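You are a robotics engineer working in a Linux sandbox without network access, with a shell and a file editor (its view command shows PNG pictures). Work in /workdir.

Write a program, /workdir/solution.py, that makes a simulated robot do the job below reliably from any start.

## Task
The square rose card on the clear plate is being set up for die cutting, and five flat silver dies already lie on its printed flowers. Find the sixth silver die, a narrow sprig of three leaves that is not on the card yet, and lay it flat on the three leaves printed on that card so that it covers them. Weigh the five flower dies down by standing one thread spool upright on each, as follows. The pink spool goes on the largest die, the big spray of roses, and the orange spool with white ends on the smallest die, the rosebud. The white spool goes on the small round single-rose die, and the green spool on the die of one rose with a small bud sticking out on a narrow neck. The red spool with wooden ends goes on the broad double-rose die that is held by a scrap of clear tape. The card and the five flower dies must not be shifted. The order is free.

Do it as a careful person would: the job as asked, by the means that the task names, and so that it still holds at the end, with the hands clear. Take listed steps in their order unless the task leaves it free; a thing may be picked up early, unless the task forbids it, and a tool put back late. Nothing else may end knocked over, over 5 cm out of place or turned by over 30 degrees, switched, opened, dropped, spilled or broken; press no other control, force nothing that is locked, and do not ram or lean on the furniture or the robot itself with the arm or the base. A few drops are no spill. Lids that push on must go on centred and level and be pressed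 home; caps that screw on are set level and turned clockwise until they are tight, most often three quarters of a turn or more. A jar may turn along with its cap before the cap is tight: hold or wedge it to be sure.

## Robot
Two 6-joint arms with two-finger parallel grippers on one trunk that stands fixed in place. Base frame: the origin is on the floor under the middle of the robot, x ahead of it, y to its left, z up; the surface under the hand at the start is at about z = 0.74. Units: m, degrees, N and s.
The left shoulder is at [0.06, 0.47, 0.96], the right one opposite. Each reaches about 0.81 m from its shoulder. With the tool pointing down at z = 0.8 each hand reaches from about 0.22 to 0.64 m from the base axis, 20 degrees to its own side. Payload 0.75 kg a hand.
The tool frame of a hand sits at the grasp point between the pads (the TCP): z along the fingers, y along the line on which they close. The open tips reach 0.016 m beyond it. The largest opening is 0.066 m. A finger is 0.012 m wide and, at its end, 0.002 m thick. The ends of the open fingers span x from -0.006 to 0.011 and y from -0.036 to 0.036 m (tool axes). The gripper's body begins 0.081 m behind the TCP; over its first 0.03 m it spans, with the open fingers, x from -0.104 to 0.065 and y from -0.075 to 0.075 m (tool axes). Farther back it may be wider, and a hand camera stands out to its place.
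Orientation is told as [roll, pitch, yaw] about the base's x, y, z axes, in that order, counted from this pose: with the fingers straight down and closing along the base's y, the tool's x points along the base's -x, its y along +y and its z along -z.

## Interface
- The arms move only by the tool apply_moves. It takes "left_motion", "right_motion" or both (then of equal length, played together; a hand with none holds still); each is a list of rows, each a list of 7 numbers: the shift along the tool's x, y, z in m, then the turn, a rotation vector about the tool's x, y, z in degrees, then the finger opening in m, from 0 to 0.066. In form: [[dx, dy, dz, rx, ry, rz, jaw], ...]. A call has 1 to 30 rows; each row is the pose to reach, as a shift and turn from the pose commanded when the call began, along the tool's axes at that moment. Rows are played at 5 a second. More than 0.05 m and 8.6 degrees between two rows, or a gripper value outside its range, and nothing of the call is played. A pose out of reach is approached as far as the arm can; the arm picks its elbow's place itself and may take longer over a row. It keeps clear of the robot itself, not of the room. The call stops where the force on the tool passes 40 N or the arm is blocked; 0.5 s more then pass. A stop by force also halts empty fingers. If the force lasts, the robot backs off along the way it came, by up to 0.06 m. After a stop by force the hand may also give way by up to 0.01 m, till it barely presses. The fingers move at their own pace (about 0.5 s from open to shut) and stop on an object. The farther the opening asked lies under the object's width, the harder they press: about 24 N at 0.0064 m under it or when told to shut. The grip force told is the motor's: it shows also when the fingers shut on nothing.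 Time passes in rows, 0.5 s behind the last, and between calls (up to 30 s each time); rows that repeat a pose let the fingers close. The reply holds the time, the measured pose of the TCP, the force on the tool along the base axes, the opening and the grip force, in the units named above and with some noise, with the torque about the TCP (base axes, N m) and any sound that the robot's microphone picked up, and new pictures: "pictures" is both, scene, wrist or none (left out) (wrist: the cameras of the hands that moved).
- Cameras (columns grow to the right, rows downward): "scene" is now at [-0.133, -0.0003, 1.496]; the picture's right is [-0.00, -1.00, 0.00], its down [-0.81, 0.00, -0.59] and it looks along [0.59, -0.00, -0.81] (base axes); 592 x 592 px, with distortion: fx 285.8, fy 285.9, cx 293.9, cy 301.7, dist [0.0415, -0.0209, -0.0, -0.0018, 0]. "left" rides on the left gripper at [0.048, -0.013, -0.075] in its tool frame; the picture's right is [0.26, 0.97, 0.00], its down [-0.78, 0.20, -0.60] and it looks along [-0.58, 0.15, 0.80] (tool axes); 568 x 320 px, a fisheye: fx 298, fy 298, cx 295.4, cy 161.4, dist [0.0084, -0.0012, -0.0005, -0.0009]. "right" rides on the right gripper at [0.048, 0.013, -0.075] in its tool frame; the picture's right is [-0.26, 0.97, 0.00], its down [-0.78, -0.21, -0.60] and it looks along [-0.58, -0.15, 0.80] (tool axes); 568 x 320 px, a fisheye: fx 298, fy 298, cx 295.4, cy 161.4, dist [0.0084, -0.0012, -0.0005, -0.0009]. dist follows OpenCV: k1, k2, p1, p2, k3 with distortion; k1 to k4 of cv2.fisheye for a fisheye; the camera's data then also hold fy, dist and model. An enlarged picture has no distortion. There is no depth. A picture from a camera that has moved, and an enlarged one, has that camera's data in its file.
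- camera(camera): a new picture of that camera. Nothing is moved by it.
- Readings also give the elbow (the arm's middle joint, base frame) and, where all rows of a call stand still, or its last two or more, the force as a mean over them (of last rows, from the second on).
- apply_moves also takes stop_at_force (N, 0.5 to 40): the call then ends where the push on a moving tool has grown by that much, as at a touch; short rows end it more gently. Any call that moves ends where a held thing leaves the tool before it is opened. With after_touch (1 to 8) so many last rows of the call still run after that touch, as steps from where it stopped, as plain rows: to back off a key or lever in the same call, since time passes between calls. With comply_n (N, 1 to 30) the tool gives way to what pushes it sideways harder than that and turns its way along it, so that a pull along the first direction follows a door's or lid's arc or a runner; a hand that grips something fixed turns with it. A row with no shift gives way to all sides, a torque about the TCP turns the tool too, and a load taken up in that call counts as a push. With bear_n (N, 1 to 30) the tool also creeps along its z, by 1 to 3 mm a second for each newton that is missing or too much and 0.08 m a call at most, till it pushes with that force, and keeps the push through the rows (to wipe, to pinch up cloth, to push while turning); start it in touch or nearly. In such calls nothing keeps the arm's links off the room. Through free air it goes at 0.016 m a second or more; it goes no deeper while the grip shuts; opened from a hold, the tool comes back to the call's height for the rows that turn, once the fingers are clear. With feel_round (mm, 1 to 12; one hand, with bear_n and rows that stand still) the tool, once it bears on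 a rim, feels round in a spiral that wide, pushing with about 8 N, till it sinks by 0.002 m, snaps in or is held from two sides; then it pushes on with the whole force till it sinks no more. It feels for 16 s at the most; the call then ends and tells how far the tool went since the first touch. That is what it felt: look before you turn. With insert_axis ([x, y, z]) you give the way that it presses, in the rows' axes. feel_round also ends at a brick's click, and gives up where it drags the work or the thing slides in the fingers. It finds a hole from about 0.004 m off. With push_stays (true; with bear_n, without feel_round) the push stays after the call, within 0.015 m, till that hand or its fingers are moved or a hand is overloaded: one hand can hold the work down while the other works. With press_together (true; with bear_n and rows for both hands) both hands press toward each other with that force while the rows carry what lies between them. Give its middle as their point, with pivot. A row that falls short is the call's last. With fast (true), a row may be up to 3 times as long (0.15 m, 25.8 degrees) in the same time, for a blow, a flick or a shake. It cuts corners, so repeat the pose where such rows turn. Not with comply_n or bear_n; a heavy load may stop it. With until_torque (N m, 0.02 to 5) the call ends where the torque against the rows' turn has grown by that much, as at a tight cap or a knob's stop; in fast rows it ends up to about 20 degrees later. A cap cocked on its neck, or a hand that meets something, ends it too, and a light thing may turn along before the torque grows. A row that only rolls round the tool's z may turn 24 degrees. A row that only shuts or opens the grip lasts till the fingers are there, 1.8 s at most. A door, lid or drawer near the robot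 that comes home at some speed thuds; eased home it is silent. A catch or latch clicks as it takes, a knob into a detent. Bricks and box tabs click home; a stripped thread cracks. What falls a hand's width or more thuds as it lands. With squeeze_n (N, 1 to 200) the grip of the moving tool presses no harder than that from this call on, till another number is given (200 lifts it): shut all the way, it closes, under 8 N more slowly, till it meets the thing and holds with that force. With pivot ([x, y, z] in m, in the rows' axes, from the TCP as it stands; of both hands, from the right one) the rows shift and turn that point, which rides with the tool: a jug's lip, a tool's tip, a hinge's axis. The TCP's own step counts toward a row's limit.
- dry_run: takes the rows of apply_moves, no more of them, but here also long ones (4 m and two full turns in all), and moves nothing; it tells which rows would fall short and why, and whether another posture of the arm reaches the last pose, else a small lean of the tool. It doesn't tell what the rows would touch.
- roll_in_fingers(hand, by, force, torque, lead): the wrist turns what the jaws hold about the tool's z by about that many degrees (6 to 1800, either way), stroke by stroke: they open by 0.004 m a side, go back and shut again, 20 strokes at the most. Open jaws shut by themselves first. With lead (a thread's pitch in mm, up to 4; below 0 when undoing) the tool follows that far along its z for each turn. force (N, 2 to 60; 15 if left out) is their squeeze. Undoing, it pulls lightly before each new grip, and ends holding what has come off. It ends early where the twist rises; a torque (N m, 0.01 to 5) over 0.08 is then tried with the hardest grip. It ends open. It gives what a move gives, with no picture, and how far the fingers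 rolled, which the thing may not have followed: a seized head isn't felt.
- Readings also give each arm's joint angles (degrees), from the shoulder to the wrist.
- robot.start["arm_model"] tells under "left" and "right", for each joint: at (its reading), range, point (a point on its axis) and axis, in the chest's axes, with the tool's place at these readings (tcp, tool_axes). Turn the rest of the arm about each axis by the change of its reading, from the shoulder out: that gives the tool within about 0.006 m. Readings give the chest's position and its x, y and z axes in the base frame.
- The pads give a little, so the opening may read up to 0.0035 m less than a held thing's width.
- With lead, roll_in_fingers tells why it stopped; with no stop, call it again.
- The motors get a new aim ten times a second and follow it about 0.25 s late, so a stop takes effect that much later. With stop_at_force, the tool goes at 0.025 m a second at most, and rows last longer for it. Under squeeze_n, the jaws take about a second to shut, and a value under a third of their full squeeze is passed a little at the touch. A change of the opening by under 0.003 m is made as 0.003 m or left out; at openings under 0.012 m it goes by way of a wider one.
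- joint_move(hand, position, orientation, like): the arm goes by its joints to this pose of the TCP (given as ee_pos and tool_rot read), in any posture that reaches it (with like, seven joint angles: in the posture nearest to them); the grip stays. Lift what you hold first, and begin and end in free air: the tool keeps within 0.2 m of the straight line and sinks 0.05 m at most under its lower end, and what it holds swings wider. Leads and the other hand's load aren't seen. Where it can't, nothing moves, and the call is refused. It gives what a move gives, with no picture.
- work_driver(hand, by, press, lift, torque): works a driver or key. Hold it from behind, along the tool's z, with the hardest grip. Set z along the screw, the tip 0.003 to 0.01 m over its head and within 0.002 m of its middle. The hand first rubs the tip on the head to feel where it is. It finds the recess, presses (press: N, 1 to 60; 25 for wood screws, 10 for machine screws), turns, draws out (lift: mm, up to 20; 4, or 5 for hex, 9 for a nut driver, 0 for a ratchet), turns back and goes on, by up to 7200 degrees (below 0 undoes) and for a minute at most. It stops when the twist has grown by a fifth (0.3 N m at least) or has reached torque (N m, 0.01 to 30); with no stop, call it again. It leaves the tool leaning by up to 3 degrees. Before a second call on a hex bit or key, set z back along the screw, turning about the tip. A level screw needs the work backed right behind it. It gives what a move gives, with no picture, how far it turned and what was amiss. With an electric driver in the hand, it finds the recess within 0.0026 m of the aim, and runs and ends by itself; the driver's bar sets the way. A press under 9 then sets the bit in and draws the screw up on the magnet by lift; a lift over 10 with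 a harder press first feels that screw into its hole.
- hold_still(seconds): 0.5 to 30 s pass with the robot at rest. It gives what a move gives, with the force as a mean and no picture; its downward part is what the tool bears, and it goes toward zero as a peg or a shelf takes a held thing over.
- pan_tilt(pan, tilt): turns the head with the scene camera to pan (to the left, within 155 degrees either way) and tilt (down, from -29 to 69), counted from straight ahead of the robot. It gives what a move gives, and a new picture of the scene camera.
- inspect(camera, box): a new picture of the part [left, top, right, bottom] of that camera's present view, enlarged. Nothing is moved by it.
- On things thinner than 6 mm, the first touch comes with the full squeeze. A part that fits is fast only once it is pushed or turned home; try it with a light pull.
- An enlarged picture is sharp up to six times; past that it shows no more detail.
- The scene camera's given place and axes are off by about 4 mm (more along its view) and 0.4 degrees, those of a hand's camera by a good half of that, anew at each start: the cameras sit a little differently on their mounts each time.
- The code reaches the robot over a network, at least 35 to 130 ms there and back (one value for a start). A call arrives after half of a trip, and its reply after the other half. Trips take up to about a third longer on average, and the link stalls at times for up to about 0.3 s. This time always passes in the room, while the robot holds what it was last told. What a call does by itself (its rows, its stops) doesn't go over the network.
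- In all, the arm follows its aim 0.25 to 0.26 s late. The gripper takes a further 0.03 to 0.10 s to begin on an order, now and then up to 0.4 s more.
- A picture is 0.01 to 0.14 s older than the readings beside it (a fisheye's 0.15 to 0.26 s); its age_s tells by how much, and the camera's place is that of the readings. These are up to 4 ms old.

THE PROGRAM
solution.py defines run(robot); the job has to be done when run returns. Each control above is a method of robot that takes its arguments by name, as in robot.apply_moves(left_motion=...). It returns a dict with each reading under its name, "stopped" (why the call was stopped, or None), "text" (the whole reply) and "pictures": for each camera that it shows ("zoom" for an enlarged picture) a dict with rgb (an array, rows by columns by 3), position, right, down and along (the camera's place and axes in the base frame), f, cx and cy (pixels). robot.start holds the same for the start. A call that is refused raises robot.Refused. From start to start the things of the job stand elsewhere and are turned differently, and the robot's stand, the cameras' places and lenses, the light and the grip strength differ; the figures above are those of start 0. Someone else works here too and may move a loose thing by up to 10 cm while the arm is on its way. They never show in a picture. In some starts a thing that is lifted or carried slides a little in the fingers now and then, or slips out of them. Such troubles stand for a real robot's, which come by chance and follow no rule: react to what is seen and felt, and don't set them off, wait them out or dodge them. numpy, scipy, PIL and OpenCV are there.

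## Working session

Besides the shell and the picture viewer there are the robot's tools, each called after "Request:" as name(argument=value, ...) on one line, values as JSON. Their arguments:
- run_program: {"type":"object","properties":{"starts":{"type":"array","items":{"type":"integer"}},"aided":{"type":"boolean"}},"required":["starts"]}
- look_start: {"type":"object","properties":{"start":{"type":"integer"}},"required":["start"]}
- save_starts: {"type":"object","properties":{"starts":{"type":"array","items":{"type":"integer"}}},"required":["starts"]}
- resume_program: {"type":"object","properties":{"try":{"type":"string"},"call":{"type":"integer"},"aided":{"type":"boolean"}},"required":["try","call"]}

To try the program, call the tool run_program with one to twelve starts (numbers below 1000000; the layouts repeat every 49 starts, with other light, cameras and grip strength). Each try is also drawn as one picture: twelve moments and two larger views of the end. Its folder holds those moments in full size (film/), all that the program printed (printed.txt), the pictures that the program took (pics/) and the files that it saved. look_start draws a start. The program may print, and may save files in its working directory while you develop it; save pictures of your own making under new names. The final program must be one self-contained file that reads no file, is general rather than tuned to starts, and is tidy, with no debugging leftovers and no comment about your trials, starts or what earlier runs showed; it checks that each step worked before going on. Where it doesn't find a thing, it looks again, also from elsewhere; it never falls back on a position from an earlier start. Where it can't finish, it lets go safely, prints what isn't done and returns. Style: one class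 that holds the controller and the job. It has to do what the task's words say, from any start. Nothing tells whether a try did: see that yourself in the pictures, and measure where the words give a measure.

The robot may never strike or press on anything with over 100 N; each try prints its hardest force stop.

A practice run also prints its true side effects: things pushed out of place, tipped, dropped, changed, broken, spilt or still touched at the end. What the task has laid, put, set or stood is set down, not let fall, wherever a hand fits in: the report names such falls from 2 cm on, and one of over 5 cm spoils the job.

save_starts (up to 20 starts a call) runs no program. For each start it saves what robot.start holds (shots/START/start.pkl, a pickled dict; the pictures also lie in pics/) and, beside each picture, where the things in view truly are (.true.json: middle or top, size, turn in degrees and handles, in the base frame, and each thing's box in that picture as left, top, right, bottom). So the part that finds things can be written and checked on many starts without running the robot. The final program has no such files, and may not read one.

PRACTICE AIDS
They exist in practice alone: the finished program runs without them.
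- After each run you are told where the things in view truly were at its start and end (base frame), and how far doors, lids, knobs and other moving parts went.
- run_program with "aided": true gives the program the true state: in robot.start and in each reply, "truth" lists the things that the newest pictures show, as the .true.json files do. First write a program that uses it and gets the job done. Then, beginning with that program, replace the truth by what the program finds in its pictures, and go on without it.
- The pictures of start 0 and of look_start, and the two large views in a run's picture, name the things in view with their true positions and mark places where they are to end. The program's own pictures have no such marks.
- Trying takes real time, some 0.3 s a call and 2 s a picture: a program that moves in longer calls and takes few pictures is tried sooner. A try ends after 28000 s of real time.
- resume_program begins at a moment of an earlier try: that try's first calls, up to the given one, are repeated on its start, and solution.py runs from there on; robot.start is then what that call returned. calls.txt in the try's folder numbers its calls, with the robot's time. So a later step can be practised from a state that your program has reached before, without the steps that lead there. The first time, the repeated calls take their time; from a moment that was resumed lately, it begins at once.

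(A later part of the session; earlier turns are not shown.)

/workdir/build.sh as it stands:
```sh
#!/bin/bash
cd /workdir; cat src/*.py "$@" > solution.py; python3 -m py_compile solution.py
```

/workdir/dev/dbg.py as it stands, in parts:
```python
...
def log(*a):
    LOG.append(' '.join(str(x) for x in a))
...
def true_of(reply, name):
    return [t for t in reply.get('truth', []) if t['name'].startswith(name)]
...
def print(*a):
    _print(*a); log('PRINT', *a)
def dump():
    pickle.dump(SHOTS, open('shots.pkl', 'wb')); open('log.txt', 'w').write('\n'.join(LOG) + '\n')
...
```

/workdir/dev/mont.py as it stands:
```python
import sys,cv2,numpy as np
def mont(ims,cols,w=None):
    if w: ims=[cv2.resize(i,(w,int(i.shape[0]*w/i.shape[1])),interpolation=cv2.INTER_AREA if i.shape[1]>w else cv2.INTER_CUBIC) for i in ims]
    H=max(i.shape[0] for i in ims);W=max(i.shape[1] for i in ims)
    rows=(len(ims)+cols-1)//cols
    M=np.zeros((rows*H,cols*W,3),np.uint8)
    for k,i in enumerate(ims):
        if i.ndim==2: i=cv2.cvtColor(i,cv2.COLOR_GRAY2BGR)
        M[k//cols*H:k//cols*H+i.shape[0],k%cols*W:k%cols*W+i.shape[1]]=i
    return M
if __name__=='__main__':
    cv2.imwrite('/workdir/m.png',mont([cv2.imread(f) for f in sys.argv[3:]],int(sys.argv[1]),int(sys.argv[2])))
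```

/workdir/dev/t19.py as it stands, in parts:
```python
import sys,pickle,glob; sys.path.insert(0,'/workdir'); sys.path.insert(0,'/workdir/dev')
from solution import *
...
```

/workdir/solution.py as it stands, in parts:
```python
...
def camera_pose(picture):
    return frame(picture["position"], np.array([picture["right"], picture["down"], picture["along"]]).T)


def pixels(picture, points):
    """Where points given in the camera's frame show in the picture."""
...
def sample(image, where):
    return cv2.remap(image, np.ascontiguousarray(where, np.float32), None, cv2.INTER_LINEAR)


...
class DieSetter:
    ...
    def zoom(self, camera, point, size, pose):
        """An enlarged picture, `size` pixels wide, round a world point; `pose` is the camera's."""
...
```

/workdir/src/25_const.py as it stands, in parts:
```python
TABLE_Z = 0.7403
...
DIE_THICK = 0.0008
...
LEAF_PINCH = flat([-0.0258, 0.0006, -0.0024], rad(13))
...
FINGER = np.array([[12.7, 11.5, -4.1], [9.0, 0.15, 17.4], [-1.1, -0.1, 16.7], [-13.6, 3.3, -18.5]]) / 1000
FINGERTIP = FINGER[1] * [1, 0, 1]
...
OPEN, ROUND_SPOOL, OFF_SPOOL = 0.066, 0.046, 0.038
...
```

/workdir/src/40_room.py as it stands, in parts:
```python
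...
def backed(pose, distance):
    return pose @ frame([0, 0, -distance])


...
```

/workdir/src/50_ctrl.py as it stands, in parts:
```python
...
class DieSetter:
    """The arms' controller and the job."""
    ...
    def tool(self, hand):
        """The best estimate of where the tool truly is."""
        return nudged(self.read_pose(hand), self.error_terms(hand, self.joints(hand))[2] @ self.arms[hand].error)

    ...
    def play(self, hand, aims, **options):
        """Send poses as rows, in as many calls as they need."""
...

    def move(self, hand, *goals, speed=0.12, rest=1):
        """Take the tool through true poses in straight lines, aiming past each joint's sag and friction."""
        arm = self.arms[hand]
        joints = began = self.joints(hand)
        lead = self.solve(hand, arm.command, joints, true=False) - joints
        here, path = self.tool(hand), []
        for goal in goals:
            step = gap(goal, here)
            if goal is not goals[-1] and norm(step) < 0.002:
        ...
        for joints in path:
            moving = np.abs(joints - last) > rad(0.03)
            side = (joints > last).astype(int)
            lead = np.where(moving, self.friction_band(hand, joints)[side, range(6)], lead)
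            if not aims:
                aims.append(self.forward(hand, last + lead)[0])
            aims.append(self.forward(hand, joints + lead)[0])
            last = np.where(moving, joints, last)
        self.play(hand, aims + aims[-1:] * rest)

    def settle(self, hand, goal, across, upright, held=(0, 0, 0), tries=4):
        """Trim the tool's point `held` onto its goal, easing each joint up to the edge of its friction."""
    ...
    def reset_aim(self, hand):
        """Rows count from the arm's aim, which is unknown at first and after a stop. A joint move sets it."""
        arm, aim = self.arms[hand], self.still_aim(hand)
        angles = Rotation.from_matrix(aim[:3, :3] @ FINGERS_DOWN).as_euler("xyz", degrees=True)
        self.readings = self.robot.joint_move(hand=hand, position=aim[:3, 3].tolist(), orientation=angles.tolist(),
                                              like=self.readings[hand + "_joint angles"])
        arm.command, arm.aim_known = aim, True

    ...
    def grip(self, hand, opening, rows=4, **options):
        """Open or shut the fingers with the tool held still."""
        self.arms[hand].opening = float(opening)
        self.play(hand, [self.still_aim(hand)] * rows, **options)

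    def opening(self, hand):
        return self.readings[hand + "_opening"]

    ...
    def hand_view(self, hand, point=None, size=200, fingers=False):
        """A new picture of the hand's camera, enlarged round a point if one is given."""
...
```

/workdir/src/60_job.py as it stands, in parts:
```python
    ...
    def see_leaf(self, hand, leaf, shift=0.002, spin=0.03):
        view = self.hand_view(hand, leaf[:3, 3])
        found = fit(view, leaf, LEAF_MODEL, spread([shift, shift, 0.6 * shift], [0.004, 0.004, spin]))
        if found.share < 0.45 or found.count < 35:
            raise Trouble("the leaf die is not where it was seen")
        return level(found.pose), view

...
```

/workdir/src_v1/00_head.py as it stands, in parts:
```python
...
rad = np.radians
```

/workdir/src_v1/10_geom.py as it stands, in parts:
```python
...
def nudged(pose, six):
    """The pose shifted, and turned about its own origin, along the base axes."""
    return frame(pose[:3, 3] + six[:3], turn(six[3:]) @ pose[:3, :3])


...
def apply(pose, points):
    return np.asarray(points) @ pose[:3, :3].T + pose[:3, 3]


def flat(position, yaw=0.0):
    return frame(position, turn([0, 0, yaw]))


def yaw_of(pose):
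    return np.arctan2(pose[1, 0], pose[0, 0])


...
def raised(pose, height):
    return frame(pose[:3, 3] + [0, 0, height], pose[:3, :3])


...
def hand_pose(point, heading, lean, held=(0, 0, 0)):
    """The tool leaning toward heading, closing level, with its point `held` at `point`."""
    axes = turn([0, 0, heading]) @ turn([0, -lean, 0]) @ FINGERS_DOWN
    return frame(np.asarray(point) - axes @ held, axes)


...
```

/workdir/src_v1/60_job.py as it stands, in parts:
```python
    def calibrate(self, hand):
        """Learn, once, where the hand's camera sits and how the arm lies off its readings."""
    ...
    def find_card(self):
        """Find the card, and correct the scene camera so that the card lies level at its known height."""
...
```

```bash
cd /workdir && cat > dev/x4.py <<'EOF'

def _run(robot):
    J = DieSetter(robot); hand = 'right'
    J.find_card(); J.grip(hand, OPEN, squeeze_n=200); J.calibrate(hand)
    leaf = flat([0.3318, -0.2652, TABLE_Z], rad(10.4))
    tip = lambda: apply(J.tool(hand), FINGERTIP) * 1000
    for lean, mode, force in ((4, 'own', 6), (22, 'own', 6), (4, 'bear', 6), (22, 'bear', 10), (12, 'own', 15)):
        log('TRIAL', lean, mode, force)
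        def pinch():
            S = leaf @ LEAF_PINCH
            return hand_pose([*S[:2, 3], leaf[2, 3]], yaw_of(S), rad(lean), FINGERTIP)
        J.arms[hand].opening = 0.021
        J.move(hand, backed(pinch(), 0.05))
        leaf, _ = J.see_leaf(hand, leaf, 0.003, 0.1)
        for height in (0.02, 0.005):
            J.move(hand, raised(pinch(), height), speed=0.06)
            leaf, _ = J.see_leaf(hand, leaf, 0.0012)
        J.settle(hand, raised(pinch(), 0.004), 0.001, 0.003, FINGERTIP)
        J.move(hand, raised(pinch(), 0.002), speed=0.01)
        if mode == 'own':
            for k in range(12):
                z = tip()[2]
                J.play(hand, [raised(J.arms[hand].command, -0.0007)] * 2)
                log('  step force', J.readings['right_wrist_force'], 'tip', tip())
                if z - tip()[2] < 0.15 and k > 1: break
            J.arms[hand].opening = 0.0
            J.play(hand, [J.arms[hand].command] * 8, squeeze_n=force)
        else:
            J.play(hand, [J.arms[hand].command] * 6, bear_n=2)
            log(J.readings['text'].splitlines()[-2:], J.readings['right_wrist_force'], 'tip', tip())
            J.arms[hand].opening = 0.0
            J.play(hand, [J.arms[hand].command] * 8, squeeze_n=force, bear_n=2)
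            log(J.readings['text'].splitlines()[-2:])
        log('opening', J.opening(hand), J.readings['right_grasp_force'], 'force', J.readings['right_wrist_force'], 'tip', tip())
        J.hand_view(hand, leaf[:3, 3])
        try:
            J.move(hand, raised(pinch(), 0.012), speed=0.02)
        except Trouble as t: log(t); J.reset_aim(hand)
        log('opening', J.opening(hand), J.readings['right_grasp_force'])
        J.hand_view(hand, leaf[:3, 3])
        if mode == 'bear': J.reset_aim(hand)
        if J.opening(hand) > 0.006:
            J.move(hand, raised(pinch(), 0.003), speed=0.02)
        J.grip(hand, 0.024, rows=6, squeeze_n=20)
EOF
./build.sh dev/dbg.py dev/x4.py
```

```text
(no output)
```

Request:
resume_program(try="025_start7", call=47, aided=true)

```text
start 7: the program crashed; ended at 135 s after 57 calls; force stops 0; side effects: die leaves is still touched; picture: runs/027_start7/film.png
truly, at the start (base frame, m): leaf trio die middle [0.471, -0.251, 0.837], turned -90.0 degrees; leaves printed on the pink topper top [0.475, -0.056, 0.746], turned -92.0 degrees; thread spool middle [0.283, 0.24, 0.762], turned 115.0 degrees; rose spray die middle [0.42, 0.021, 0.746], turned -92.0 degrees; thread spool middle [0.277, -0.088, 0.762], turned 132.0 degrees; rose and bud die middle [0.394, -0.038, 0.746], turned -92.0 degrees; thread spool middle [0.283, 0.156, 0.762], turned -16.0 degrees; double rose die middle [0.478, 0.043, 0.746], turned -92.0 degrees; thread spool middle [0.344, 0.209, 0.762], turned -29.0 degrees; single rose die middle [0.49, -0.014, 0.746], turned -92.0 degrees; thread spool middle [0.275, -0.02, 0.762], turned -174.0 degrees; rosebud die middle [0.442, -0.048, 0.746], turned -92.0 degrees; bead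 jar lid middle [0.47, -0.25, 0.829], turned -90.0 degrees; lamp head middle [0.577, 0.163, 1.196], turned to -0.0 degrees (shut 0.0, open 60.0); bead jar middle [0.47, -0.25, 0.786], turned -90.0 degrees; brown non-stick liner middle [0.424, 0.034, 0.74], turned -90.0 degrees
truly, at the end (base frame, m): leaf trio die middle [0.324, -0.268, 0.74], turned -113.0 degrees; leaves printed on the pink topper top [0.475, -0.056, 0.746], turned -92.0 degrees; thread spool middle [0.283, 0.24, 0.762], turned 115.0 degrees; rose spray die middle [0.42, 0.021, 0.746], turned -92.0 degrees; thread spool middle [0.277, -0.088, 0.762], turned 132.0 degrees; rose and bud die middle [0.394, -0.038, 0.746], turned -92.0 degrees; thread spool middle [0.283, 0.156, 0.762], turned -16.0 degrees; double rose die middle [0.478, 0.043, 0.746], turned -92.0 degrees; thread spool middle [0.344, 0.209, 0.762], turned -29.0 degrees; single rose die middle [0.49, -0.014, 0.746], turned -92.0 degrees; thread spool middle [0.275, -0.02, 0.762], turned -174.0 degrees; rosebud die middle [0.442, -0.048, 0.746], turned -92.0 degrees; bead jar middle [0.47, -0.25, 0.786], turned -90.0 degrees; bead jar lid middle [0.47, -0.25, 0.829], turned -90.0 degrees; frosted plastic shim middle [0.291, 0.424, 0.74], turned -52.0 degrees; scored cutting plate middle [0.418, 0.001, 0.744], turned -91.0 degrees
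truly, parts that move: lamp head turns from 0 (shut) to 60 (open) degrees: -0 at the start, -0 to -0 on the way, -0 at the end
Traceback (most recent call last):
  File "solution.py", line 1271, in run
    try: _run(Spy(robot))
         ~~~~^^^^^^^^^^^^
  File "solution.py", line 1304, in _run
    J.play(hand, [J.arms[hand].command] * 8, squeeze_n=force, bear_n=2)
    ~~~~~~^^^^^^^^^^^^^^^^^^^^^^^^^^^^^^^^^^^^^^^^^^^^^^^^^^^^^^^^^^^^^
  File "solution.py", line 676, in play
    raise Trouble(f"the {hand} arm was stopped: {self.readings['stopped']}")
<run_path>.Trouble: the right arm was stopped: stopped in row 1 (right hand): the held thing left the tool; the commanded pose is now the measured one
```

```bash
cd /workdir && d=$(ls -d runs/* | tail -1); sed -n '/TRIAL/,$p' $d/log.txt | grep -v "move c" | cut -c1-250
```

```text
TRIAL 4 own 6
   #8 leaf 0.89 n232 d [-0.  -0.4  0.2] [ 0.   0.1 -0.1] at [ 331.8 -265.6  740.5] yaw 10.3 tilt 0.1
   #9 leaf 0.84 n221 d [ 0.2  0.2 -0.7] [-0.   0.3  0.1] at [ 332.  -265.3  739.8] yaw 10.4 tilt 0.3
   #10 leaf 0.79 n207 d [ 0.  -0.  -0.4] [-0.1  0.2  0.1] at [ 332.  -265.3  739.4] yaw 10.6 tilt 0.2
  settle c19 t86 r to [ 313.7 -266.3  761.4] miss [-0.  -0.4 -0.1] h24 l4
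  step force [0.0, 1.1, 7.7] tip [ 306.  -269.9  739.8]
  step force [-0.3, 0.2, 11.8] tip [ 306.  -269.9  739.5]
  step force [-0.6, 0.3, 12.4] tip [ 306.  -270.   739.5]
      TRUE leaf trio die (0.328, -0.269, 0.74, -111.0, 0)
opening 0.0 1.1 force [1.2, 2.8, 13.2] tip [ 307.8 -268.1  740.1]
      TRUE leaf trio die (0.328, -0.27, 0.74, -111.0, 0)
opening 0.0 0.1
  grip c28 t99 ('right', 0.024) 0.024
TRIAL 22 own 6
   #11 leaf 0.67 n176 d [-0.4  0.3  1. ] [-0.   0.1 -2.2] at [ 331.5 -265.1  740.5] yaw 8.4 tilt 0.1
   #12 leaf 0.62 n162 d [-0.3  0.3 -0.2] [ 0.1  0.2 -0.2] at [ 331.2 -264.9  740.3] yaw 8.2 tilt 0.2
   #13 leaf 0.65 n171 d [-1.1  0.1  0.2] [0.2 0.5 0.3] at [ 330.2 -265.   740.4] yaw 8.5 tilt 0.5
  settle c36 t107 r to [ 306.2 -267.5  763.9] miss [-0.2 -0.5  0.9] h21 l22
  step force [0.9, -0.5, 3.2] tip [ 304.3 -268.1  740.2]
  step force [-0.1, -1.0, 5.4] tip [ 304.4 -268.   740.1]
  step force [-4.2, -3.4, 10.6] tip [ 304.4 -268.   740. ]
opening 0.0194 3.9 force [-4.8, -2.7, 8.7] tip [ 304.3 -267.7  739.9]
opening 0.0 8.6
  grip c45 t122 ('right', 0.024) 0.024
TRIAL 4 bear 6
   #14 leaf 0.87 n229 d [ 0.9 -0.7  0.2] [-0.   0.1 -1.1] at [ 331.2 -265.5  740.6] yaw 7.4 tilt 0.1
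   #15 leaf 0.84 n221 d [ 0.1  0.  -0.8] [-0.   0.2  0.1] at [ 331.3 -265.5  739.8] yaw 7.5 tilt 0.2
   #16 leaf 0.75 n196 d [-0.   0.3 -0.5] [-0.1  0.2  0.1] at [ 331.2 -265.2  739.3] yaw 7.6 tilt 0.2
  settle c51 t129 r to [ 312.8 -265.2  761.3] miss [ 0.6  0.7 -0.3] h21 l4
['chest axes: [[1.0, 0.0, 0.0002], [0.0, 1.0, 0.0], [-0.0002, 0.0, 1.0]]', 'head pan, tilt: [-3.8, 47.0]'] [-9.0, -7.0, 8.6] tip [ 305.8 -266.5  739.4]
      TRUE leaf trio die (0.324, -0.268, 0.74, -113.0, 0)
   STOPPED 54 stopped in row 1 (right hand): the held thing left the tool; the commanded pose is now the measured one
```

```bash
cd /workdir && cat > dev/x4.py <<'EOF'

def _run(robot):
    J = DieSetter(robot); hand = 'right'
    J.find_card(); J.grip(hand, OPEN, squeeze_n=200); J.calibrate(hand)
    leaf = flat([0.3318, -0.2652, TABLE_Z], rad(10.4))
    tip = lambda: apply(J.tool(hand), FINGERTIP) * 1000
    def st(tag): log('  ', tag, 'opening', J.opening(hand), J.readings['right_grasp_force'], 'force', J.readings['right_wrist_force'], 'tip', tip())
    for lean, force in ((4, 200), (22, 200), (-8, 200), (35, 200), (12, 200)):
      try:
        log('TRIAL', lean, force)
        def pinch():
            S = leaf @ LEAF_PINCH
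            return hand_pose([*S[:2, 3], leaf[2, 3]], yaw_of(S), rad(lean), FINGERTIP if lean >= 4 else FINGER[2] * [1, 0, 1])
        J.arms[hand].opening = 0.021
        J.move(hand, backed(pinch(), 0.05))
        leaf, _ = J.see_leaf(hand, leaf, 0.003, 0.1)
        for height in (0.02, 0.005):
            J.move(hand, raised(pinch(), height), speed=0.06)
            leaf, _ = J.see_leaf(hand, leaf, 0.0012)
        J.settle(hand, raised(pinch(), 0.004), 0.0007, 0.003, FINGERTIP)
        J.move(hand, raised(pinch(), 0.0025), speed=0.01)
        for k in range(12):
            z = tip()[2]
            J.play(hand, [raised(J.arms[hand].command, -0.0005)] * 2)
            st('step')
            if z - tip()[2] < 0.15 and k > 1: break
        for o in (0.018, 0.015, 0.012, 0.009):
            J.grip(hand, o, rows=4, squeeze_n=force); st('to %.3f' % o)
            if J.readings['right_grasp_force'] > 2 and J.opening(hand) < 0.0135: break
        J.hand_view(hand, leaf[:3, 3])
        J.move(hand, raised(pinch(), 0.012), speed=0.02)
        st('lifted')
        J.hand_view(hand, leaf[:3, 3])
        J.move(hand, raised(pinch(), 0.003), speed=0.02)
      except Trouble as t: log(t); J.move(hand, raised(J.tool(hand), 0.02)); J.reset_aim(hand)
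      J.grip(hand, 0.024, rows=6)
EOF
./build.sh dev/dbg.py dev/x4.py
```

```text
(no output)
```

Request:
resume_program(try="025_start7", call=47, aided=true)

```text
start 7: the program ran to its end; ended at 166 s after 88 calls; force stops 1, the hardest at 45 N; side effects: none; picture: runs/028_start7/film.png
truly, at the start (base frame, m): leaf trio die middle [0.471, -0.251, 0.837], turned -90.0 degrees; leaves printed on the pink topper top [0.475, -0.056, 0.746], turned -92.0 degrees; thread spool middle [0.283, 0.24, 0.762], turned 115.0 degrees; rose spray die middle [0.42, 0.021, 0.746], turned -92.0 degrees; thread spool middle [0.277, -0.088, 0.762], turned 132.0 degrees; rose and bud die middle [0.394, -0.038, 0.746], turned -92.0 degrees; thread spool middle [0.283, 0.156, 0.762], turned -16.0 degrees; double rose die middle [0.478, 0.043, 0.746], turned -92.0 degrees; thread spool middle [0.344, 0.209, 0.762], turned -29.0 degrees; single rose die middle [0.49, -0.014, 0.746], turned -92.0 degrees; thread spool middle [0.275, -0.02, 0.762], turned -174.0 degrees; rosebud die middle [0.442, -0.048, 0.746], turned -92.0 degrees; bead jar lid middle [0.47, -0.25, 0.829], turned -90.0 degrees; lamp head middle [0.577, 0.163, 1.196], turned to -0.0 degrees (shut 0.0, open 60.0); bead jar middle [0.47, -0.25, 0.786], turned -90.0 degrees; brown non-stick liner middle [0.424, 0.034, 0.74], turned -90.0 degrees
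truly, at the end (base frame, m): leaf trio die middle [0.328, -0.269, 0.74], turned -108.0 degrees; leaves printed on the pink topper top [0.475, -0.056, 0.746], turned -92.0 degrees; thread spool middle [0.283, 0.24, 0.762], turned 115.0 degrees; rose spray die middle [0.42, 0.021, 0.746], turned -92.0 degrees; thread spool middle [0.277, -0.088, 0.762], turned 132.0 degrees; rose and bud die middle [0.394, -0.038, 0.746], turned -92.0 degrees; thread spool middle [0.283, 0.156, 0.762], turned -16.0 degrees; double rose die middle [0.478, 0.043, 0.746], turned -92.0 degrees; thread spool middle [0.344, 0.209, 0.762], turned -29.0 degrees; single rose die middle [0.49, -0.014, 0.746], turned -92.0 degrees; thread spool middle [0.275, -0.02, 0.762], turned -174.0 degrees; rosebud die middle [0.442, -0.048, 0.746], turned -92.0 degrees; bead jar middle [0.47, -0.25, 0.786], turned -90.0 degrees; bead jar lid middle [0.47, -0.25, 0.829], turned -90.0 degrees; frosted plastic shim middle [0.291, 0.424, 0.74], turned -52.0 degrees; scored cutting plate middle [0.418, 0.001, 0.744], turned -91.0 degrees
truly, parts that move: lamp head turns from 0 (shut) to 60 (open) degrees: -0 at the start, -0 to -0 on the way, -0 at the end
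```

```bash
cd /workdir && d=$(ls -d runs/* | tail -1); sed -n '/TRIAL/,$p' $d/log.txt | grep -v -E "move c|grip c|settle c|#" | cut -c1-250
```

```text
TRIAL 4 200
   step opening 0.0215 0.0 force [0.0, 0.3, 7.2] tip [ 305.9 -270.5  740.6]
   step opening 0.0215 0.1 force [0.0, 0.8, 6.3] tip [ 305.8 -270.7  740.5]
   step opening 0.0215 0.0 force [0.6, 0.8, 9.5] tip [ 305.8 -270.5  739.5]
   step opening 0.0215 0.0 force [0.2, 1.2, 9.9] tip [ 305.9 -270.5  739.5]
   to 0.018 opening 0.0184 0.1 force [-1.6, -0.4, -0.3] tip [ 305.9 -270.   739.7]
   to 0.015 opening 0.0154 0.0 force [-1.9, -2.1, -0.4] tip [ 306.1 -269.8  739.8]
      TRUE leaf trio die (0.329, -0.269, 0.74, -108.0, 0)
   to 0.012 opening 0.0113 3.8 force [-1.9, -1.8, 1.5] tip [ 306.5 -269.4  740.1]
   lifted opening 0.0126 0.1 force [-0.8, -0.5, -9.5] tip [ 306.9 -269.   751.7]
TRIAL 22 200
   step opening 0.0205 0.2 force [0.0, -3.9, 5.8] tip [ 304.3 -269.5  740.3]
   step opening 0.0204 0.1 force [-2.1, -5.7, 8.9] tip [ 304.3 -269.4  740.3]
   step opening 0.0206 0.0 force [-1.8, -4.6, 8.2] tip [ 304.3 -269.5  740.2]
   to 0.018 opening 0.0176 0.0 force [-3.0, 1.5, 1.4] tip [ 305.1 -268.   740.6]
   to 0.015 opening 0.0146 0.1 force [1.2, -2.5, 2.2] tip [ 305.9 -267.   741.1]
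   to 0.012 opening 0.0116 0.2 force [0.0, -2.0, 1.7] tip [ 306.2 -266.9  741.2]
      TRUE leaf trio die (0.328, -0.269, 0.74, -108.0, 0)
   to 0.009 opening 0.009 0.1 force [-2.7, -2.8, 2.5] tip [ 305.8 -267.6  741. ]
   lifted opening 0.009 0.1 force [9.1, 10.9, -7.9] tip [ 306.6 -267.5  751.7]
TRIAL -8 200
      TRUE leaf trio die (0.327, -0.269, 0.741, -108.0, 0)
   STOPPED 60 stopped in row 6 (right hand): the force on the tool passed its limit at 45 N (the readings are from after the stop); the commanded pose is now the measured one
the right arm was stopped: stopped in row 6 (right hand): the force on the tool passed its limit at 45 N (the readings are from after the stop); the commanded pose is now the measured one
      TRUE leaf trio die (0.327, -0.269, 0.74, -108.0, 0)
TRIAL 35 200
the right arm cannot reach [ 0.3 -0.3  0.8]
TRIAL 12 200
   step opening 0.021 0.0 force [1.7, 2.0, 7.4] tip [ 305.  -269.3  740.4]
   step opening 0.021 0.1 force [-2.3, 0.4, 14.6] tip [ 304.7 -269.5  739.6]
   step opening 0.021 0.0 force [-2.4, -0.5, 15.3] tip [ 304.7 -269.5  739.6]
   to 0.018 opening 0.018 0.0 force [-2.9, -2.1, 0.1] tip [ 305.  -268.7  740.1]
      TRUE leaf trio die (0.327, -0.269, 0.74, -109.0, 0)
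   to 0.015 opening 0.015 0.1 force [-3.3, -3.5, -2.2] tip [ 304.4 -268.2  740. ]
   to 0.012 opening 0.0123 1.1 force [1.5, -1.0, 0.7] tip [ 305.1 -268.7  740.2]
   to 0.009 opening 0.0087 0.0 force [-3.0, -4.7, 0.2] tip [ 305.6 -268.2  740.7]
   lifted opening 0.0087 0.0 force [6.4, 5.8, -12.4] tip [ 305.3 -269.   750.5]
```

```bash
cd /workdir && python3 - <<'EOF'
import pickle,numpy as np
s=pickle.load(open('shots/7/start.pkl','rb'))
m=s['arm_model']['right']
for k in m: print(k, np.round(np.array(m[k],float),3).tolist())
EOF
cat > dev/x4.py <<'EOF'

def _run(robot):
    J = DieSetter(robot); hand = 'right'
    J.find_card(); J.grip(hand, OPEN, squeeze_n=200); J.calibrate(hand)
    leaf = flat([0.3318, -0.2652, TABLE_Z], rad(10.4))
    tip = lambda: apply(J.tool(hand), FINGERTIP) * 1000
    def st(tag): log('  ', tag, 'opening', J.opening(hand), J.readings['right_grasp_force'], 'force', J.readings['right_wrist_force'], 'tip', tip())
    V = []
    def look():
        v = J.hand_view(hand); V.append((v.picture, v.camera)); pickle.dump((J.card, V), open('v.pkl', 'wb'))
    for shift, mode in (([0.0, 0.05, 0], 'pos'), ([0.03, -0.05, 0], 'bear'), ([0.0, -0.03, 0], 'pos')):
        spot = lambda: apply(leaf, [-0.024, 0.001, DIE_THICK])
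        pose = lambda p: hand_pose(p, rad(40), rad(15), FINGERTIP)
        J.arms[hand].opening = OPEN
        J.move(hand, backed(pose(spot()), 0.06))
        leaf, _ = J.see_leaf(hand, leaf, 0.004, 0.2); look()
        J.arms[hand].opening = 0.003
        J.move(hand, raised(pose(spot()), 0.006), speed=0.06)
        J.settle(hand, raised(pose(spot()), 0.004), 0.001, 0.003, FINGERTIP)
        a = spot(); b = a + shift
        if mode == 'pos':
            J.move(hand, raised(pose(a), -0.0015), speed=0.01); st('pressed')
            for k in (1, 2):
                J.move(hand, raised(pose(a + (b - a) * k / 2), -0.0015), speed=0.03); st('dragged')
        else:
            J.move(hand, raised(pose(a), 0.0), speed=0.01); st('touch')
            C = J.arms[hand].command
            J.play(hand, [C] * 3 + [nudged(C, np.r_[(b - a) * k / 10, 0, 0, 0]) for k in range(1, 11)], bear_n=3); st('dragged')
            log(J.readings['text'])
        look()
        J.move(hand, raised(pose(b), 0.03), speed=0.05); st('lifted')
        J.reset_aim(hand)
        d = b - leaf[:3, 3]
        t = true_of(J.robot.camera(camera='scene'), 'leaf trio')[0]
        leaf = flat([t['centre'][0] + 0.002, t['centre'][1] + 0.004, TABLE_Z], rad(t['yaw'] + 118.3))
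    J.arms[hand].opening = OPEN
    J.move(hand, backed(hand_pose(leaf[:3, 3], rad(80), rad(15)), 0.08)); look()
    J.move(hand, backed(hand_pose(leaf[:3, 3] + [0, -0.04, 0], rad(20), rad(15)), 0.08)); look()
EOF
./build.sh dev/dbg.py dev/x4.py
```

```text
at [51.5, 14.59, 0.0, 73.06, -0.04, 93.0, 51.39]
range [[-175.0, 175.0], [-104.0, 70.0], [0.0, 0.0], [2.0, 178.0], [-175.0, 175.0], [-105.0, 126.0], [-175.0, 175.0]]
point [[0.06, -0.47, -0.048], [0.06, -0.47, 0.0], [0.06, -0.47, 0.0], [0.143, -0.366, 0.275], [0.267, -0.209, 0.284], [0.33, -0.131, 0.288], [0.329, -0.132, 0.183]]
axis [[0.0, 0.0, 1.0], [-0.783, 0.622, 0.0], [0.0, 0.0, 0.0], [-0.783, 0.622, 0.0], [0.622, 0.782, 0.041], [-0.783, 0.622, -0.001], [-0.007, -0.009, -1.0]]
slides [0.0, 0.0, 0.0, 0.0, 0.0, 0.0, 0.0]
tcp [0.328, -0.133, 0.088]
tool_axes [[-1.0, -0.001, 0.006], [-0.001, 1.0, -0.009], [-0.006, -0.009, -1.0]]
```

Request:
resume_program(try="025_start7", call=47, aided=true)

```text
start 7: the program ran to its end; ended at 128 s after 52 calls; force stops 0; side effects: none; picture: runs/029_start7/film.png
truly, at the start (base frame, m): leaf trio die middle [0.471, -0.251, 0.837], turned -90.0 degrees; leaves printed on the pink topper top [0.475, -0.056, 0.746], turned -92.0 degrees; thread spool middle [0.283, 0.24, 0.762], turned 115.0 degrees; rose spray die middle [0.42, 0.021, 0.746], turned -92.0 degrees; thread spool middle [0.277, -0.088, 0.762], turned 132.0 degrees; rose and bud die middle [0.394, -0.038, 0.746], turned -92.0 degrees; thread spool middle [0.283, 0.156, 0.762], turned -16.0 degrees; double rose die middle [0.478, 0.043, 0.746], turned -92.0 degrees; thread spool middle [0.344, 0.209, 0.762], turned -29.0 degrees; single rose die middle [0.49, -0.014,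 0.746], turned -92.0 degrees; thread spool middle [0.275, -0.02, 0.762], turned -174.0 degrees; rosebud die middle [0.442, -0.048, 0.746], turned -92.0 degrees; bead jar lid middle [0.47, -0.25, 0.829], turned -90.0 degrees; lamp head middle [0.577, 0.163, 1.196], turned to -0.0 degrees (shut 0.0, open 60.0); bead jar middle [0.47, -0.25, 0.786], turned -90.0 degrees; brown non-stick liner middle [0.424, 0.034, 0.74], turned -90.0 degrees
truly, at the end (base frame, m): leaf trio die middle [0.367, -0.282, 0.74], turned -106.0 degrees; leaves printed on the pink topper top [0.475, -0.056, 0.746], turned -92.0 degrees; thread spool middle [0.283, 0.24, 0.762], turned 115.0 degrees; rose spray die middle [0.42, 0.021, 0.746], turned -92.0 degrees; thread spool middle [0.277, -0.088, 0.762], turned 132.0 degrees; rose and bud die middle [0.394, -0.038, 0.746], turned -92.0 degrees; thread spool middle [0.283, 0.156, 0.762], turned -16.0 degrees; double rose die middle [0.478, 0.043, 0.746], turned -92.0 degrees; thread spool middle [0.344, 0.209, 0.762], turned -29.0 degrees; single rose die middle [0.49, -0.014, 0.746], turned -92.0 degrees; thread spool middle [0.275, -0.02, 0.762], turned -174.0 degrees; rosebud die middle [0.442, -0.048, 0.746], turned -92.0 degrees; bead jar lid middle [0.47, -0.25, 0.829], turned -90.0 degrees; bead jar middle [0.47, -0.25, 0.786], turned -90.0 degrees; frosted plastic shim middle [0.291, 0.424, 0.74], turned -52.0 degrees; clear grid ruler middle [0.535, 0.374, 0.741], turned 23.0 degrees
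truly, parts that move: lamp head turns from 0 (shut) to 60 (open) degrees: -0 at the start, -0 to -0 on the way, -0 at the end
```

```bash
cd /workdir && d=$(ls -d runs/* | tail -1); sed -n '16,$p' $d/log.txt | grep -v -E "grip c|settle c|^left|^chest" | cut -c1-200
```

```text
   #8 leaf 0.90 n235 d [-0.1 -0.2  0.3] [ 0.   0.1 -0.2] at [ 331.8 -265.4  740.6] yaw 10.2 tilt 0.1
  move c17 t85 r to [ 311.2 -266.   766.5] miss [0.  0.1 0.9] h40 l15
  move c18 t87 r to [ 311.2 -266.   759. ] miss [-0.  -0.8 -0.4] h40 l15
   pressed opening 0.0035 0.1 force [-1.5, -1.5, 17.5] tip [ 308.  -267.9  740.2]
      TRUE leaf trio die (0.332, -0.246, 0.74, -110.0, 0)
  move c19 t90 r to [ 311.2 -241.   759. ] miss [-2.1  0.3 -0.6] h40 l15
   dragged opening 0.0035 0.1 force [-8.4, -10.5, 10.2] tip [ 310.  -244.   740.5]
      TRUE leaf trio die (0.332, -0.222, 0.74, -110.0, 0)
  move c20 t92 r to [ 311.2 -216.   759. ] miss [-2.2 -0.1 -0.7] h40 l15
   dragged opening 0.0035 0.0 force [-6.7, -11.9, 9.9] tip [ 310.2 -218.5  740.5]
  move c22 t94 r to [ 311.2 -216.   790.5] miss [-0.5 -0.8  0.5] h40 l15
   lifted opening 0.0035 0.1 force [8.7, 9.6, -10.9] tip [ 308.4 -217.8  770.8]
  move c25 t97 r to [ 301.4 -227.8  818.2] miss [-0.6 -0.4  0.6] h40 l15
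   #9 leaf 0.88 n231 d [0.7 0.  0.2] [-0.   0.1  0.1] at [ 334.7 -217.9  740.5] yaw 8.4 tilt 0.1
  move c28 t100 r to [ 314.  -217.7  766.5] miss [-0.2  0.1  1. ] h40 l15
  move c29 t102 r to [ 314.  -217.7  760.5] miss [-0.3 -0.5  0.7] h40 l15
   touch opening 0.0031 0.0 force [0.9, 3.9, 7.9] tip [ 311.1 -219.9  740.7]
      TRUE leaf trio die (0.364, -0.26, 0.74, -110.0, 1)
   dragged opening 0.0026 0.1 force [4.6, 10.1, 12.1] tip [ 344.1 -259.   740. ]
t: 104.7
right_ee_pos: [0.3428, -0.2585, 0.7595]
right_tool_rot: [0.7, -17.3, 38.8]
right_wrist_force: [4.6, 10.1, 12.1]
right_moment: [-0.17, 0.45, 0.05]
right_opening: 0.0026
right_grasp_force: 0.1
right_joint angles: [35.9, 20.7, 0.0, 133.1, 10.0, 9.1, -12.6]
right_elbow: [0.1911, -0.3751, 1.2201]
right joints allow a turn about the tool's z of: [190.0, -160.0]
head pan, tilt: [-3.8, 47.0]
      TRUE leaf trio die (0.365, -0.261, 0.74, -110.0, 0)
  move c32 t107 r to [ 344.  -267.7  790.5] miss [-1.7 -1.3  5. ] h40 l15
   lifted opening 0.0031 0.0 force [10.3, 8.2, -12.1] tip [ 342.4 -269.   766.3]
  move c35 t110 r to [ 334.4 -266.8  818.2] miss [-0.7  0.2 -0.1] h40 l15
   #10 leaf 0.91 n239 d [0.7 0.  0.3] [-0.   0.1  0.7] at [ 367.6 -256.9  740.6] yaw 9.0 tilt 0.1
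  move c38 t112 r to [ 347.  -257.   766.5] miss [-0.1  0.   0.8] h40 l15
      TRUE leaf trio die (0.366, -0.26, 0.74, -110.0, 0)
  move c39 t114 r to [ 347. -257.  759.] miss [-0.2 -0.2 -0.4] h40 l15
   pressed opening 0.0025 0.0 force [-2.4, -1.7, 11.8] tip [ 344.  -259.5  740.3]
      TRUE leaf trio die (0.367, -0.271, 0.74, -108.0, 0)
  move c40 t116 r to [ 347. -272.  759.] miss [-1.5 -1.6 -1. ] h40 l15
   dragged opening 0.0025 0.0 force [10.3, 9.1, -8.1] tip [ 345.4 -273.   740.8]
      TRUE leaf trio die (0.367, -0.281, 0.74, -107.0, 0)
  move c41 t118 r to [ 347. -287.  759.] miss [-2.  -0.8 -0.9] h40 l15
   dragged opening 0.0026 0.4 force [9.0, 5.8, -10.3] tip [ 345.9 -288.9  740.8]
      TRUE leaf trio die (0.367, -0.282, 0.74, -106.0, 0)
  move c43 t121 r to [ 347.  -287.   790.5] miss [-0.3  0.1  0.4] h40 l15
   lifted opening 0.0025 0.1 force [9.2, 5.6, -11.5] tip [ 344.1 -289.8  771. ]
  move c46 t124 r to [ 365.4 -298.4  817.6] miss [-0.2 -0.5  1.7] h80 l15
  move c48 t128 r to [ 349.5 -325.1  817.6] miss [0.8 0.5 0.6] h20 l15
```

```bash
cd /workdir && cat > dev/t20.py <<'EOF'
import sys,pickle; sys.path[:0]=['/workdir','/workdir/dev']
from solution import *
from mont import mont
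card,V=pickle.load(open('/workdir/runs/029_start7/v.pkl','rb'))
print(card[:3,3])
ims=[]
def ortho(pic,cam,x0=0.2,x1=0.62,y0=-0.42,y1=-0.14,s=0.0007):
    xs=np.arange(x1,x0,-s); ys=np.arange(y1,y0,-s)
    g=np.dstack([*np.meshgrid(xs,ys,indexing='ij'),np.full((len(xs),len(ys)),0.74)])
    im=sample(pic['rgb'],pixels(pic,apply(inv(cam),g)))[...,::-1].copy()
    im=np.uint8(np.clip(im*(150/np.percentile(im,80)),0,255))
    for y in np.arange(-0.40,-0.15,0.02): cv2.line(im,(int((y1-y)/s),0),(int((y1-y)/s),12),(0,255,255)); cv2.putText(im,'%d'%round(-y*100),(int((y1-y)/s)-8,24),0,0.4,(0,255,255))
    for x in np.arange(0.2,0.62,0.05): cv2.putText(im,'%d-'%round(x*100),(0,int((x1-x)/s)+4),0,0.4,(0,255,255))
    return im
S=pickle.load(open('/workdir/runs/025_start7/shots.pkl','rb'))
import json
f='/workdir/runs/025_start7/pics/046_zoom'
import glob
f=sorted(glob.glob('/workdir/runs/025_start7/pics/*zoom.png'))[-1]
pic=json.load(open(f[:-4]+'.json')); pic['rgb']=cv2.imread(f)[...,::-1].copy()
print({k:v for k,v in pic.items() if k!='rgb'})
ims=[ortho(pic,camera_pose(pic))]+[ortho(*v) for v in V[-2:]]
cv2.imwrite('/workdir/m.png',np.vstack([np.hstack(ims),cv2.resize(np.hstack([v[0]['rgb'][...,::-1] for v in V[-2:]]),(np.hstack(ims).shape[1],338))]))
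EOF
python3 dev/t20.py
```

```text
[0.4 0.  0.7]
{'position': [-0.1267, -0.0053, 1.5053], 'right': [-0.0655, -0.9979, 0.0], 'down': [-0.7304, 0.0479, -0.6814], 'along': [0.6799, -0.0446, -0.7319], 'f': 941.6, 'cx': 43.4, 'cy': 193.2, 'age_s': 0.109}
```

View /workdir/m.png

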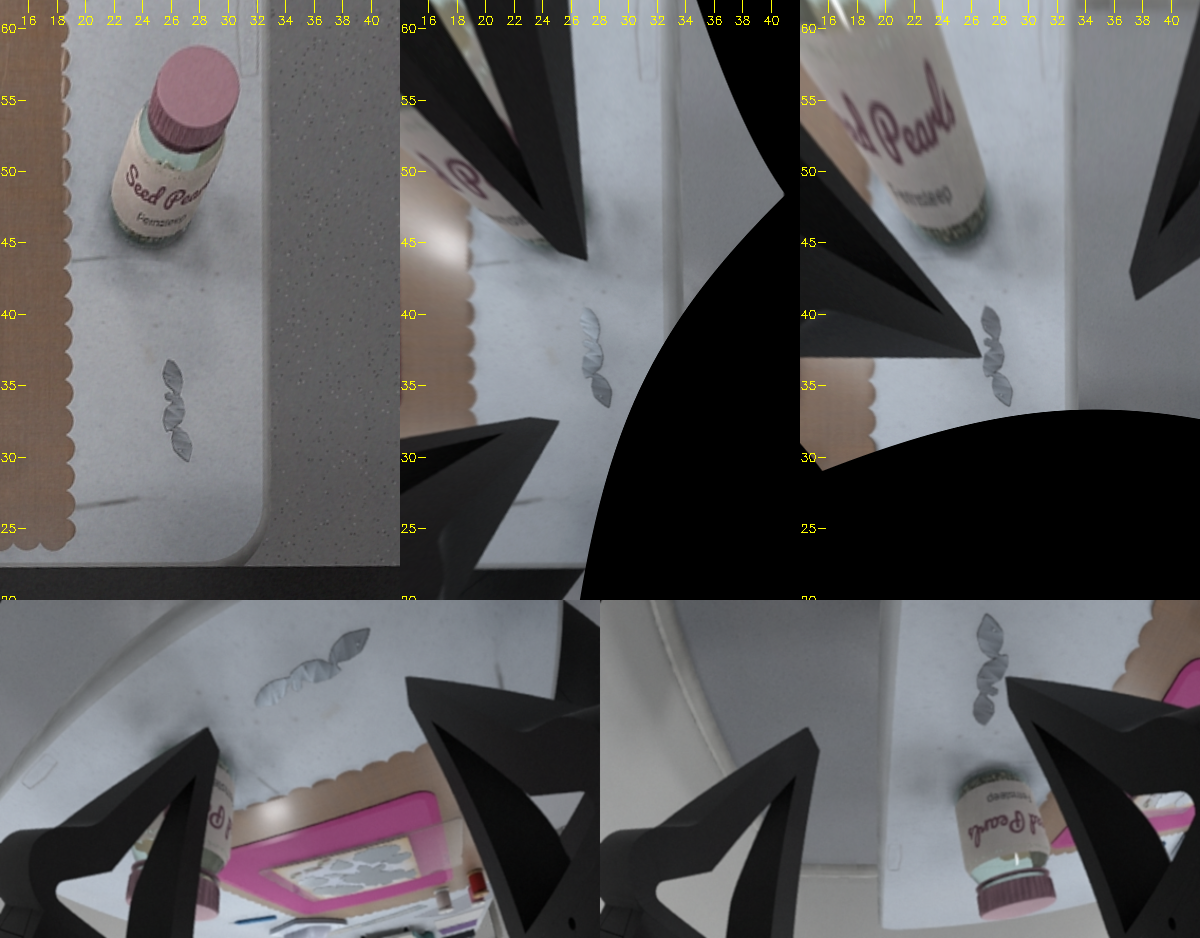

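```bash
cd /workdir && python3 - <<'EOF'
s=open('src/50_ctrl.py').read()
s=s.replace("def move(self, hand, *goals, speed=0.12, rest=1):","def move(self, hand, *goals, speed=0.12, rest=1, **options):")
s=s.replace("self.play(hand, aims + aims[-1:] * rest)","self.play(hand, aims + aims[-1:] * rest, **options)")
open('src/50_ctrl.py','w').write(s)
EOF
cat > dev/x4.py <<'EOF'

def _run(robot):
    J = DieSetter(robot); hand = 'right'
    J.find_card(); J.grip(hand, OPEN, squeeze_n=200); J.calibrate(hand)
    leaf = flat([0.3318, -0.2652, TABLE_Z], rad(10.4))
    tip = lambda: apply(J.tool(hand), FINGERTIP) * 1000
    def st(tag): log('  ', tag, 'opening', J.opening(hand), J.readings['right_grasp_force'], 'force', J.readings['right_wrist_force'], 'tip', tip(), J.readings['right_joint angles'])
    def truth():
        t = true_of(J.robot.camera(camera='scene'), 'leaf trio')[0]
        return flat([t['centre'][0] + 0.002, t['centre'][1] + 0.004, TABLE_Z], rad(t['yaw'] + 118.3))
    for at, jaw, spin in (([-0.024, 0.001], 0.003, 40), ([-0.003, 0.003], 0.003, -40), ([-0.003, 0.003], 0.008, 40), ([0.024, 0], 0.007, 40)):
        log('TRIAL', at, jaw, spin)
        spot = lambda: apply(leaf, [*at, DIE_THICK])
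        pose = lambda p, h=0: hand_pose(p, rad(40 + h - spin / 2), rad(5), FINGERTIP)
        J.arms[hand].opening = OPEN
        J.move(hand, backed(pose(spot()), 0.06))
        leaf, _ = J.see_leaf(hand, leaf, 0.004, 0.2)
        J.arms[hand].opening = jaw
        J.move(hand, raised(pose(spot()), 0.006), speed=0.06)
        J.settle(hand, raised(pose(spot()), 0.004), 0.001, 0.003, FINGERTIP)
        a = spot()
        J.move(hand, raised(pose(a), -0.001), speed=0.01); st('pressed')
        J.move(hand, *[raised(pose(a, spin * k / 5), -0.001) for k in range(1, 6)], speed=0.06, bear_n=3); st('turned')
        J.move(hand, raised(J.tool(hand), 0.03), speed=0.05); st('lifted')
        J.reset_aim(hand)
        leaf = truth()
EOF
./build.sh dev/dbg.py dev/x4.py
```

```text
(no output)
```

Request:
resume_program(try="025_start7", call=47, aided=true)

```text
start 7: the program ran to its end; ended at 137 s after 48 calls; force stops 0; side effects: none; picture: runs/030_start7/film.png
truly, at the start (base frame, m): leaf trio die middle [0.471, -0.251, 0.837], turned -90.0 degrees; leaves printed on the pink topper top [0.475, -0.056, 0.746], turned -92.0 degrees; thread spool middle [0.283, 0.24, 0.762], turned 115.0 degrees; rose spray die middle [0.42, 0.021, 0.746], turned -92.0 degrees; thread spool middle [0.277, -0.088, 0.762], turned 132.0 degrees; rose and bud die middle [0.394, -0.038, 0.746], turned -92.0 degrees; thread spool middle [0.283, 0.156, 0.762], turned -16.0 degrees; double rose die middle [0.478, 0.043, 0.746], turned -92.0 degrees; thread spool middle [0.344, 0.209, 0.762], turned -29.0 degrees; single rose die middle [0.49, -0.014, 0.746], turned -92.0 degrees; thread spool middle [0.275, -0.02, 0.762], turned -174.0 degrees; rosebud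 die middle [0.442, -0.048, 0.746], turned -92.0 degrees; bead jar lid middle [0.47, -0.25, 0.829], turned -90.0 degrees; lamp head middle [0.577, 0.163, 1.196], turned to -0.0 degrees (shut 0.0, open 60.0); bead jar middle [0.47, -0.25, 0.786], turned -90.0 degrees; brown non-stick liner middle [0.424, 0.034, 0.74], turned -90.0 degrees
truly, at the end (base frame, m): leaf trio die middle [0.34, -0.264, 0.74], turned -94.0 degrees; leaves printed on the pink topper top [0.475, -0.056, 0.746], turned -92.0 degrees; thread spool middle [0.283, 0.24, 0.762], turned 115.0 degrees; rose spray die middle [0.42, 0.021, 0.746], turned -92.0 degrees; thread spool middle [0.277, -0.088, 0.762], turned 132.0 degrees; rose and bud die middle [0.394, -0.038, 0.746], turned -92.0 degrees; thread spool middle [0.283, 0.156, 0.762], turned -16.0 degrees; double rose die middle [0.478, 0.043, 0.746], turned -92.0 degrees; thread spool middle [0.344, 0.209, 0.762], turned -29.0 degrees; single rose die middle [0.49, -0.014, 0.746], turned -92.0 degrees; thread spool middle [0.275, -0.02, 0.762], turned -174.0 degrees; rosebud die middle [0.442, -0.048, 0.746], turned -92.0 degrees; bead jar middle [0.47, -0.25, 0.786], turned -90.0 degrees; bead jar lid middle [0.47, -0.25, 0.829], turned -90.0 degrees; scored cutting plate middle [0.418, 0.001, 0.744], turned -91.0 degrees; pink rose topper card middle [0.439, 0.001, 0.746], turned -92.0 degrees
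truly, parts that move: lamp head turns from 0 (shut) to 60 (open) degrees: -0 at the start, -0 to -0 on the way, -0 at the end
```

```bash
cd /workdir && d=$(ls -d runs/* | tail -1); sed -n '/TRIAL/,$p' $d/log.txt | grep -v -E "grip c|settle c|move c" | cut -c1-200
```

```text
TRIAL [-0.024, 0.001] 0.003 40
   #8 leaf 0.85 n222 d [-0.6 -0.6  0.5] [ 0.   0.1 -0.1] at [ 331.3 -265.9  740.8] yaw 10.3 tilt 0.1
   pressed opening 0.0035 0.0 force [0.2, 2.1, 8.3] tip [ 307.1 -269.1  740.3] [40.4, 20.2, 0.0, 131.5, -4.9, 22.5, 26.1]
      TRUE leaf trio die (0.331, -0.265, 0.74, -103.0, 0)
   turned opening 0.0036 0.1 force [-3.8, -1.1, 8.3] tip [ 314.8 -263.2  740. ] [38.8, 20.6, 0.0, 130.9, 4.6, 21.1, -24.0]
      TRUE leaf trio die (0.33, -0.266, 0.74, -103.0, 0)
   lifted opening 0.0035 0.0 force [-0.5, -1.1, -11.5] tip [ 316.9 -262.6  766.1] [38.7, 16.0, 0.0, 130.4, 3.5, 26.1, -22.7]
TRIAL [-0.003, 0.003] 0.003 -40
   #9 leaf 0.89 n226 d [ 1.9 -0.4  0.1] [-0.   0.   0.8] at [ 333.9 -261.9  740.4] yaw 16.1 tilt 0.0
   pressed opening 0.0031 0.1 force [1.9, 2.1, 10.5] tip [ 330.7 -260.   739.9] [37.7, 22.7, 0.0, 126.4, 3.5, 25.2, -24.0]
      TRUE leaf trio die (0.333, -0.263, 0.74, -107.0, 0)
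   turned opening 0.0031 0.0 force [-3.0, -3.4, 6.5] tip [ 336.7 -254.4  740. ] [39.0, 23.1, 0.0, 125.6, -4.5, 24.1, 24.2]
      TRUE leaf trio die (0.332, -0.264, 0.74, -107.0, 0)
   lifted opening 0.0031 0.0 force [-1.1, -0.6, -11.0] tip [ 338.4 -253.6  766.7] [39.0, 18.7, 0.0, 125.1, -4.2, 28.9, 23.9]
TRIAL [-0.003, 0.003] 0.008 40
   #10 leaf 0.84 n210 d [ 1.1 -0.3  0.5] [-0.   0.1  0.8] at [ 335.1 -260.   740.8] yaw 12.1 tilt 0.1
   pressed opening 0.0085 0.4 force [2.8, 2.8, 6.8] tip [ 332.  -256.8  740.3] [39.0, 22.9, 0.0, 125.9, -3.9, 25.1, 24.1]
      TRUE leaf trio die (0.333, -0.263, 0.74, -104.0, 0)
   turned opening 0.0086 0.2 force [-3.4, -1.0, 6.4] tip [ 338.2 -252.3  740. ] [37.8, 23.3, 0.0, 125.1, 4.0, 24.4, -24.3]
   lifted opening 0.0085 0.1 force [-1.7, -0.8, -12.2] tip [ 339.8 -252.3  766.1] [37.7, 19.1, 0.0, 124.5, 3.2, 29.4, -23.6]
TRIAL [0.024, 0] 0.007 40
   #11 leaf 0.82 n124 d [ 2.  -1.4 -0.9] [0.  0.1 1. ] at [ 337.3 -259.8  739.4] yaw 15.3 tilt 0.1
   pressed opening 0.0076 0.1 force [2.8, 1.3, 9.7] tip [ 361.5 -252.8  740. ] [36.7, 25.8, 0.0, 119.9, -3.7, 28.3, 21.5]
      TRUE leaf trio die (0.341, -0.264, 0.74, -94.0, 0)
   turned opening 0.0078 0.3 force [-1.4, 0.3, 7.7] tip [ 368.8 -247.3  739.9] [35.3, 26.2, 0.0, 119.3, 4.2, 27.0, -26.4]
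      TRUE leaf trio die (0.34, -0.264, 0.74, -94.0, 0)
   lifted opening 0.0076 0.1 force [-1.4, -1.5, -10.9] tip [ 369.6 -247.7  766. ] [35.3, 22.1, 0.0, 119.0, 3.4, 31.4, -25.6]
```

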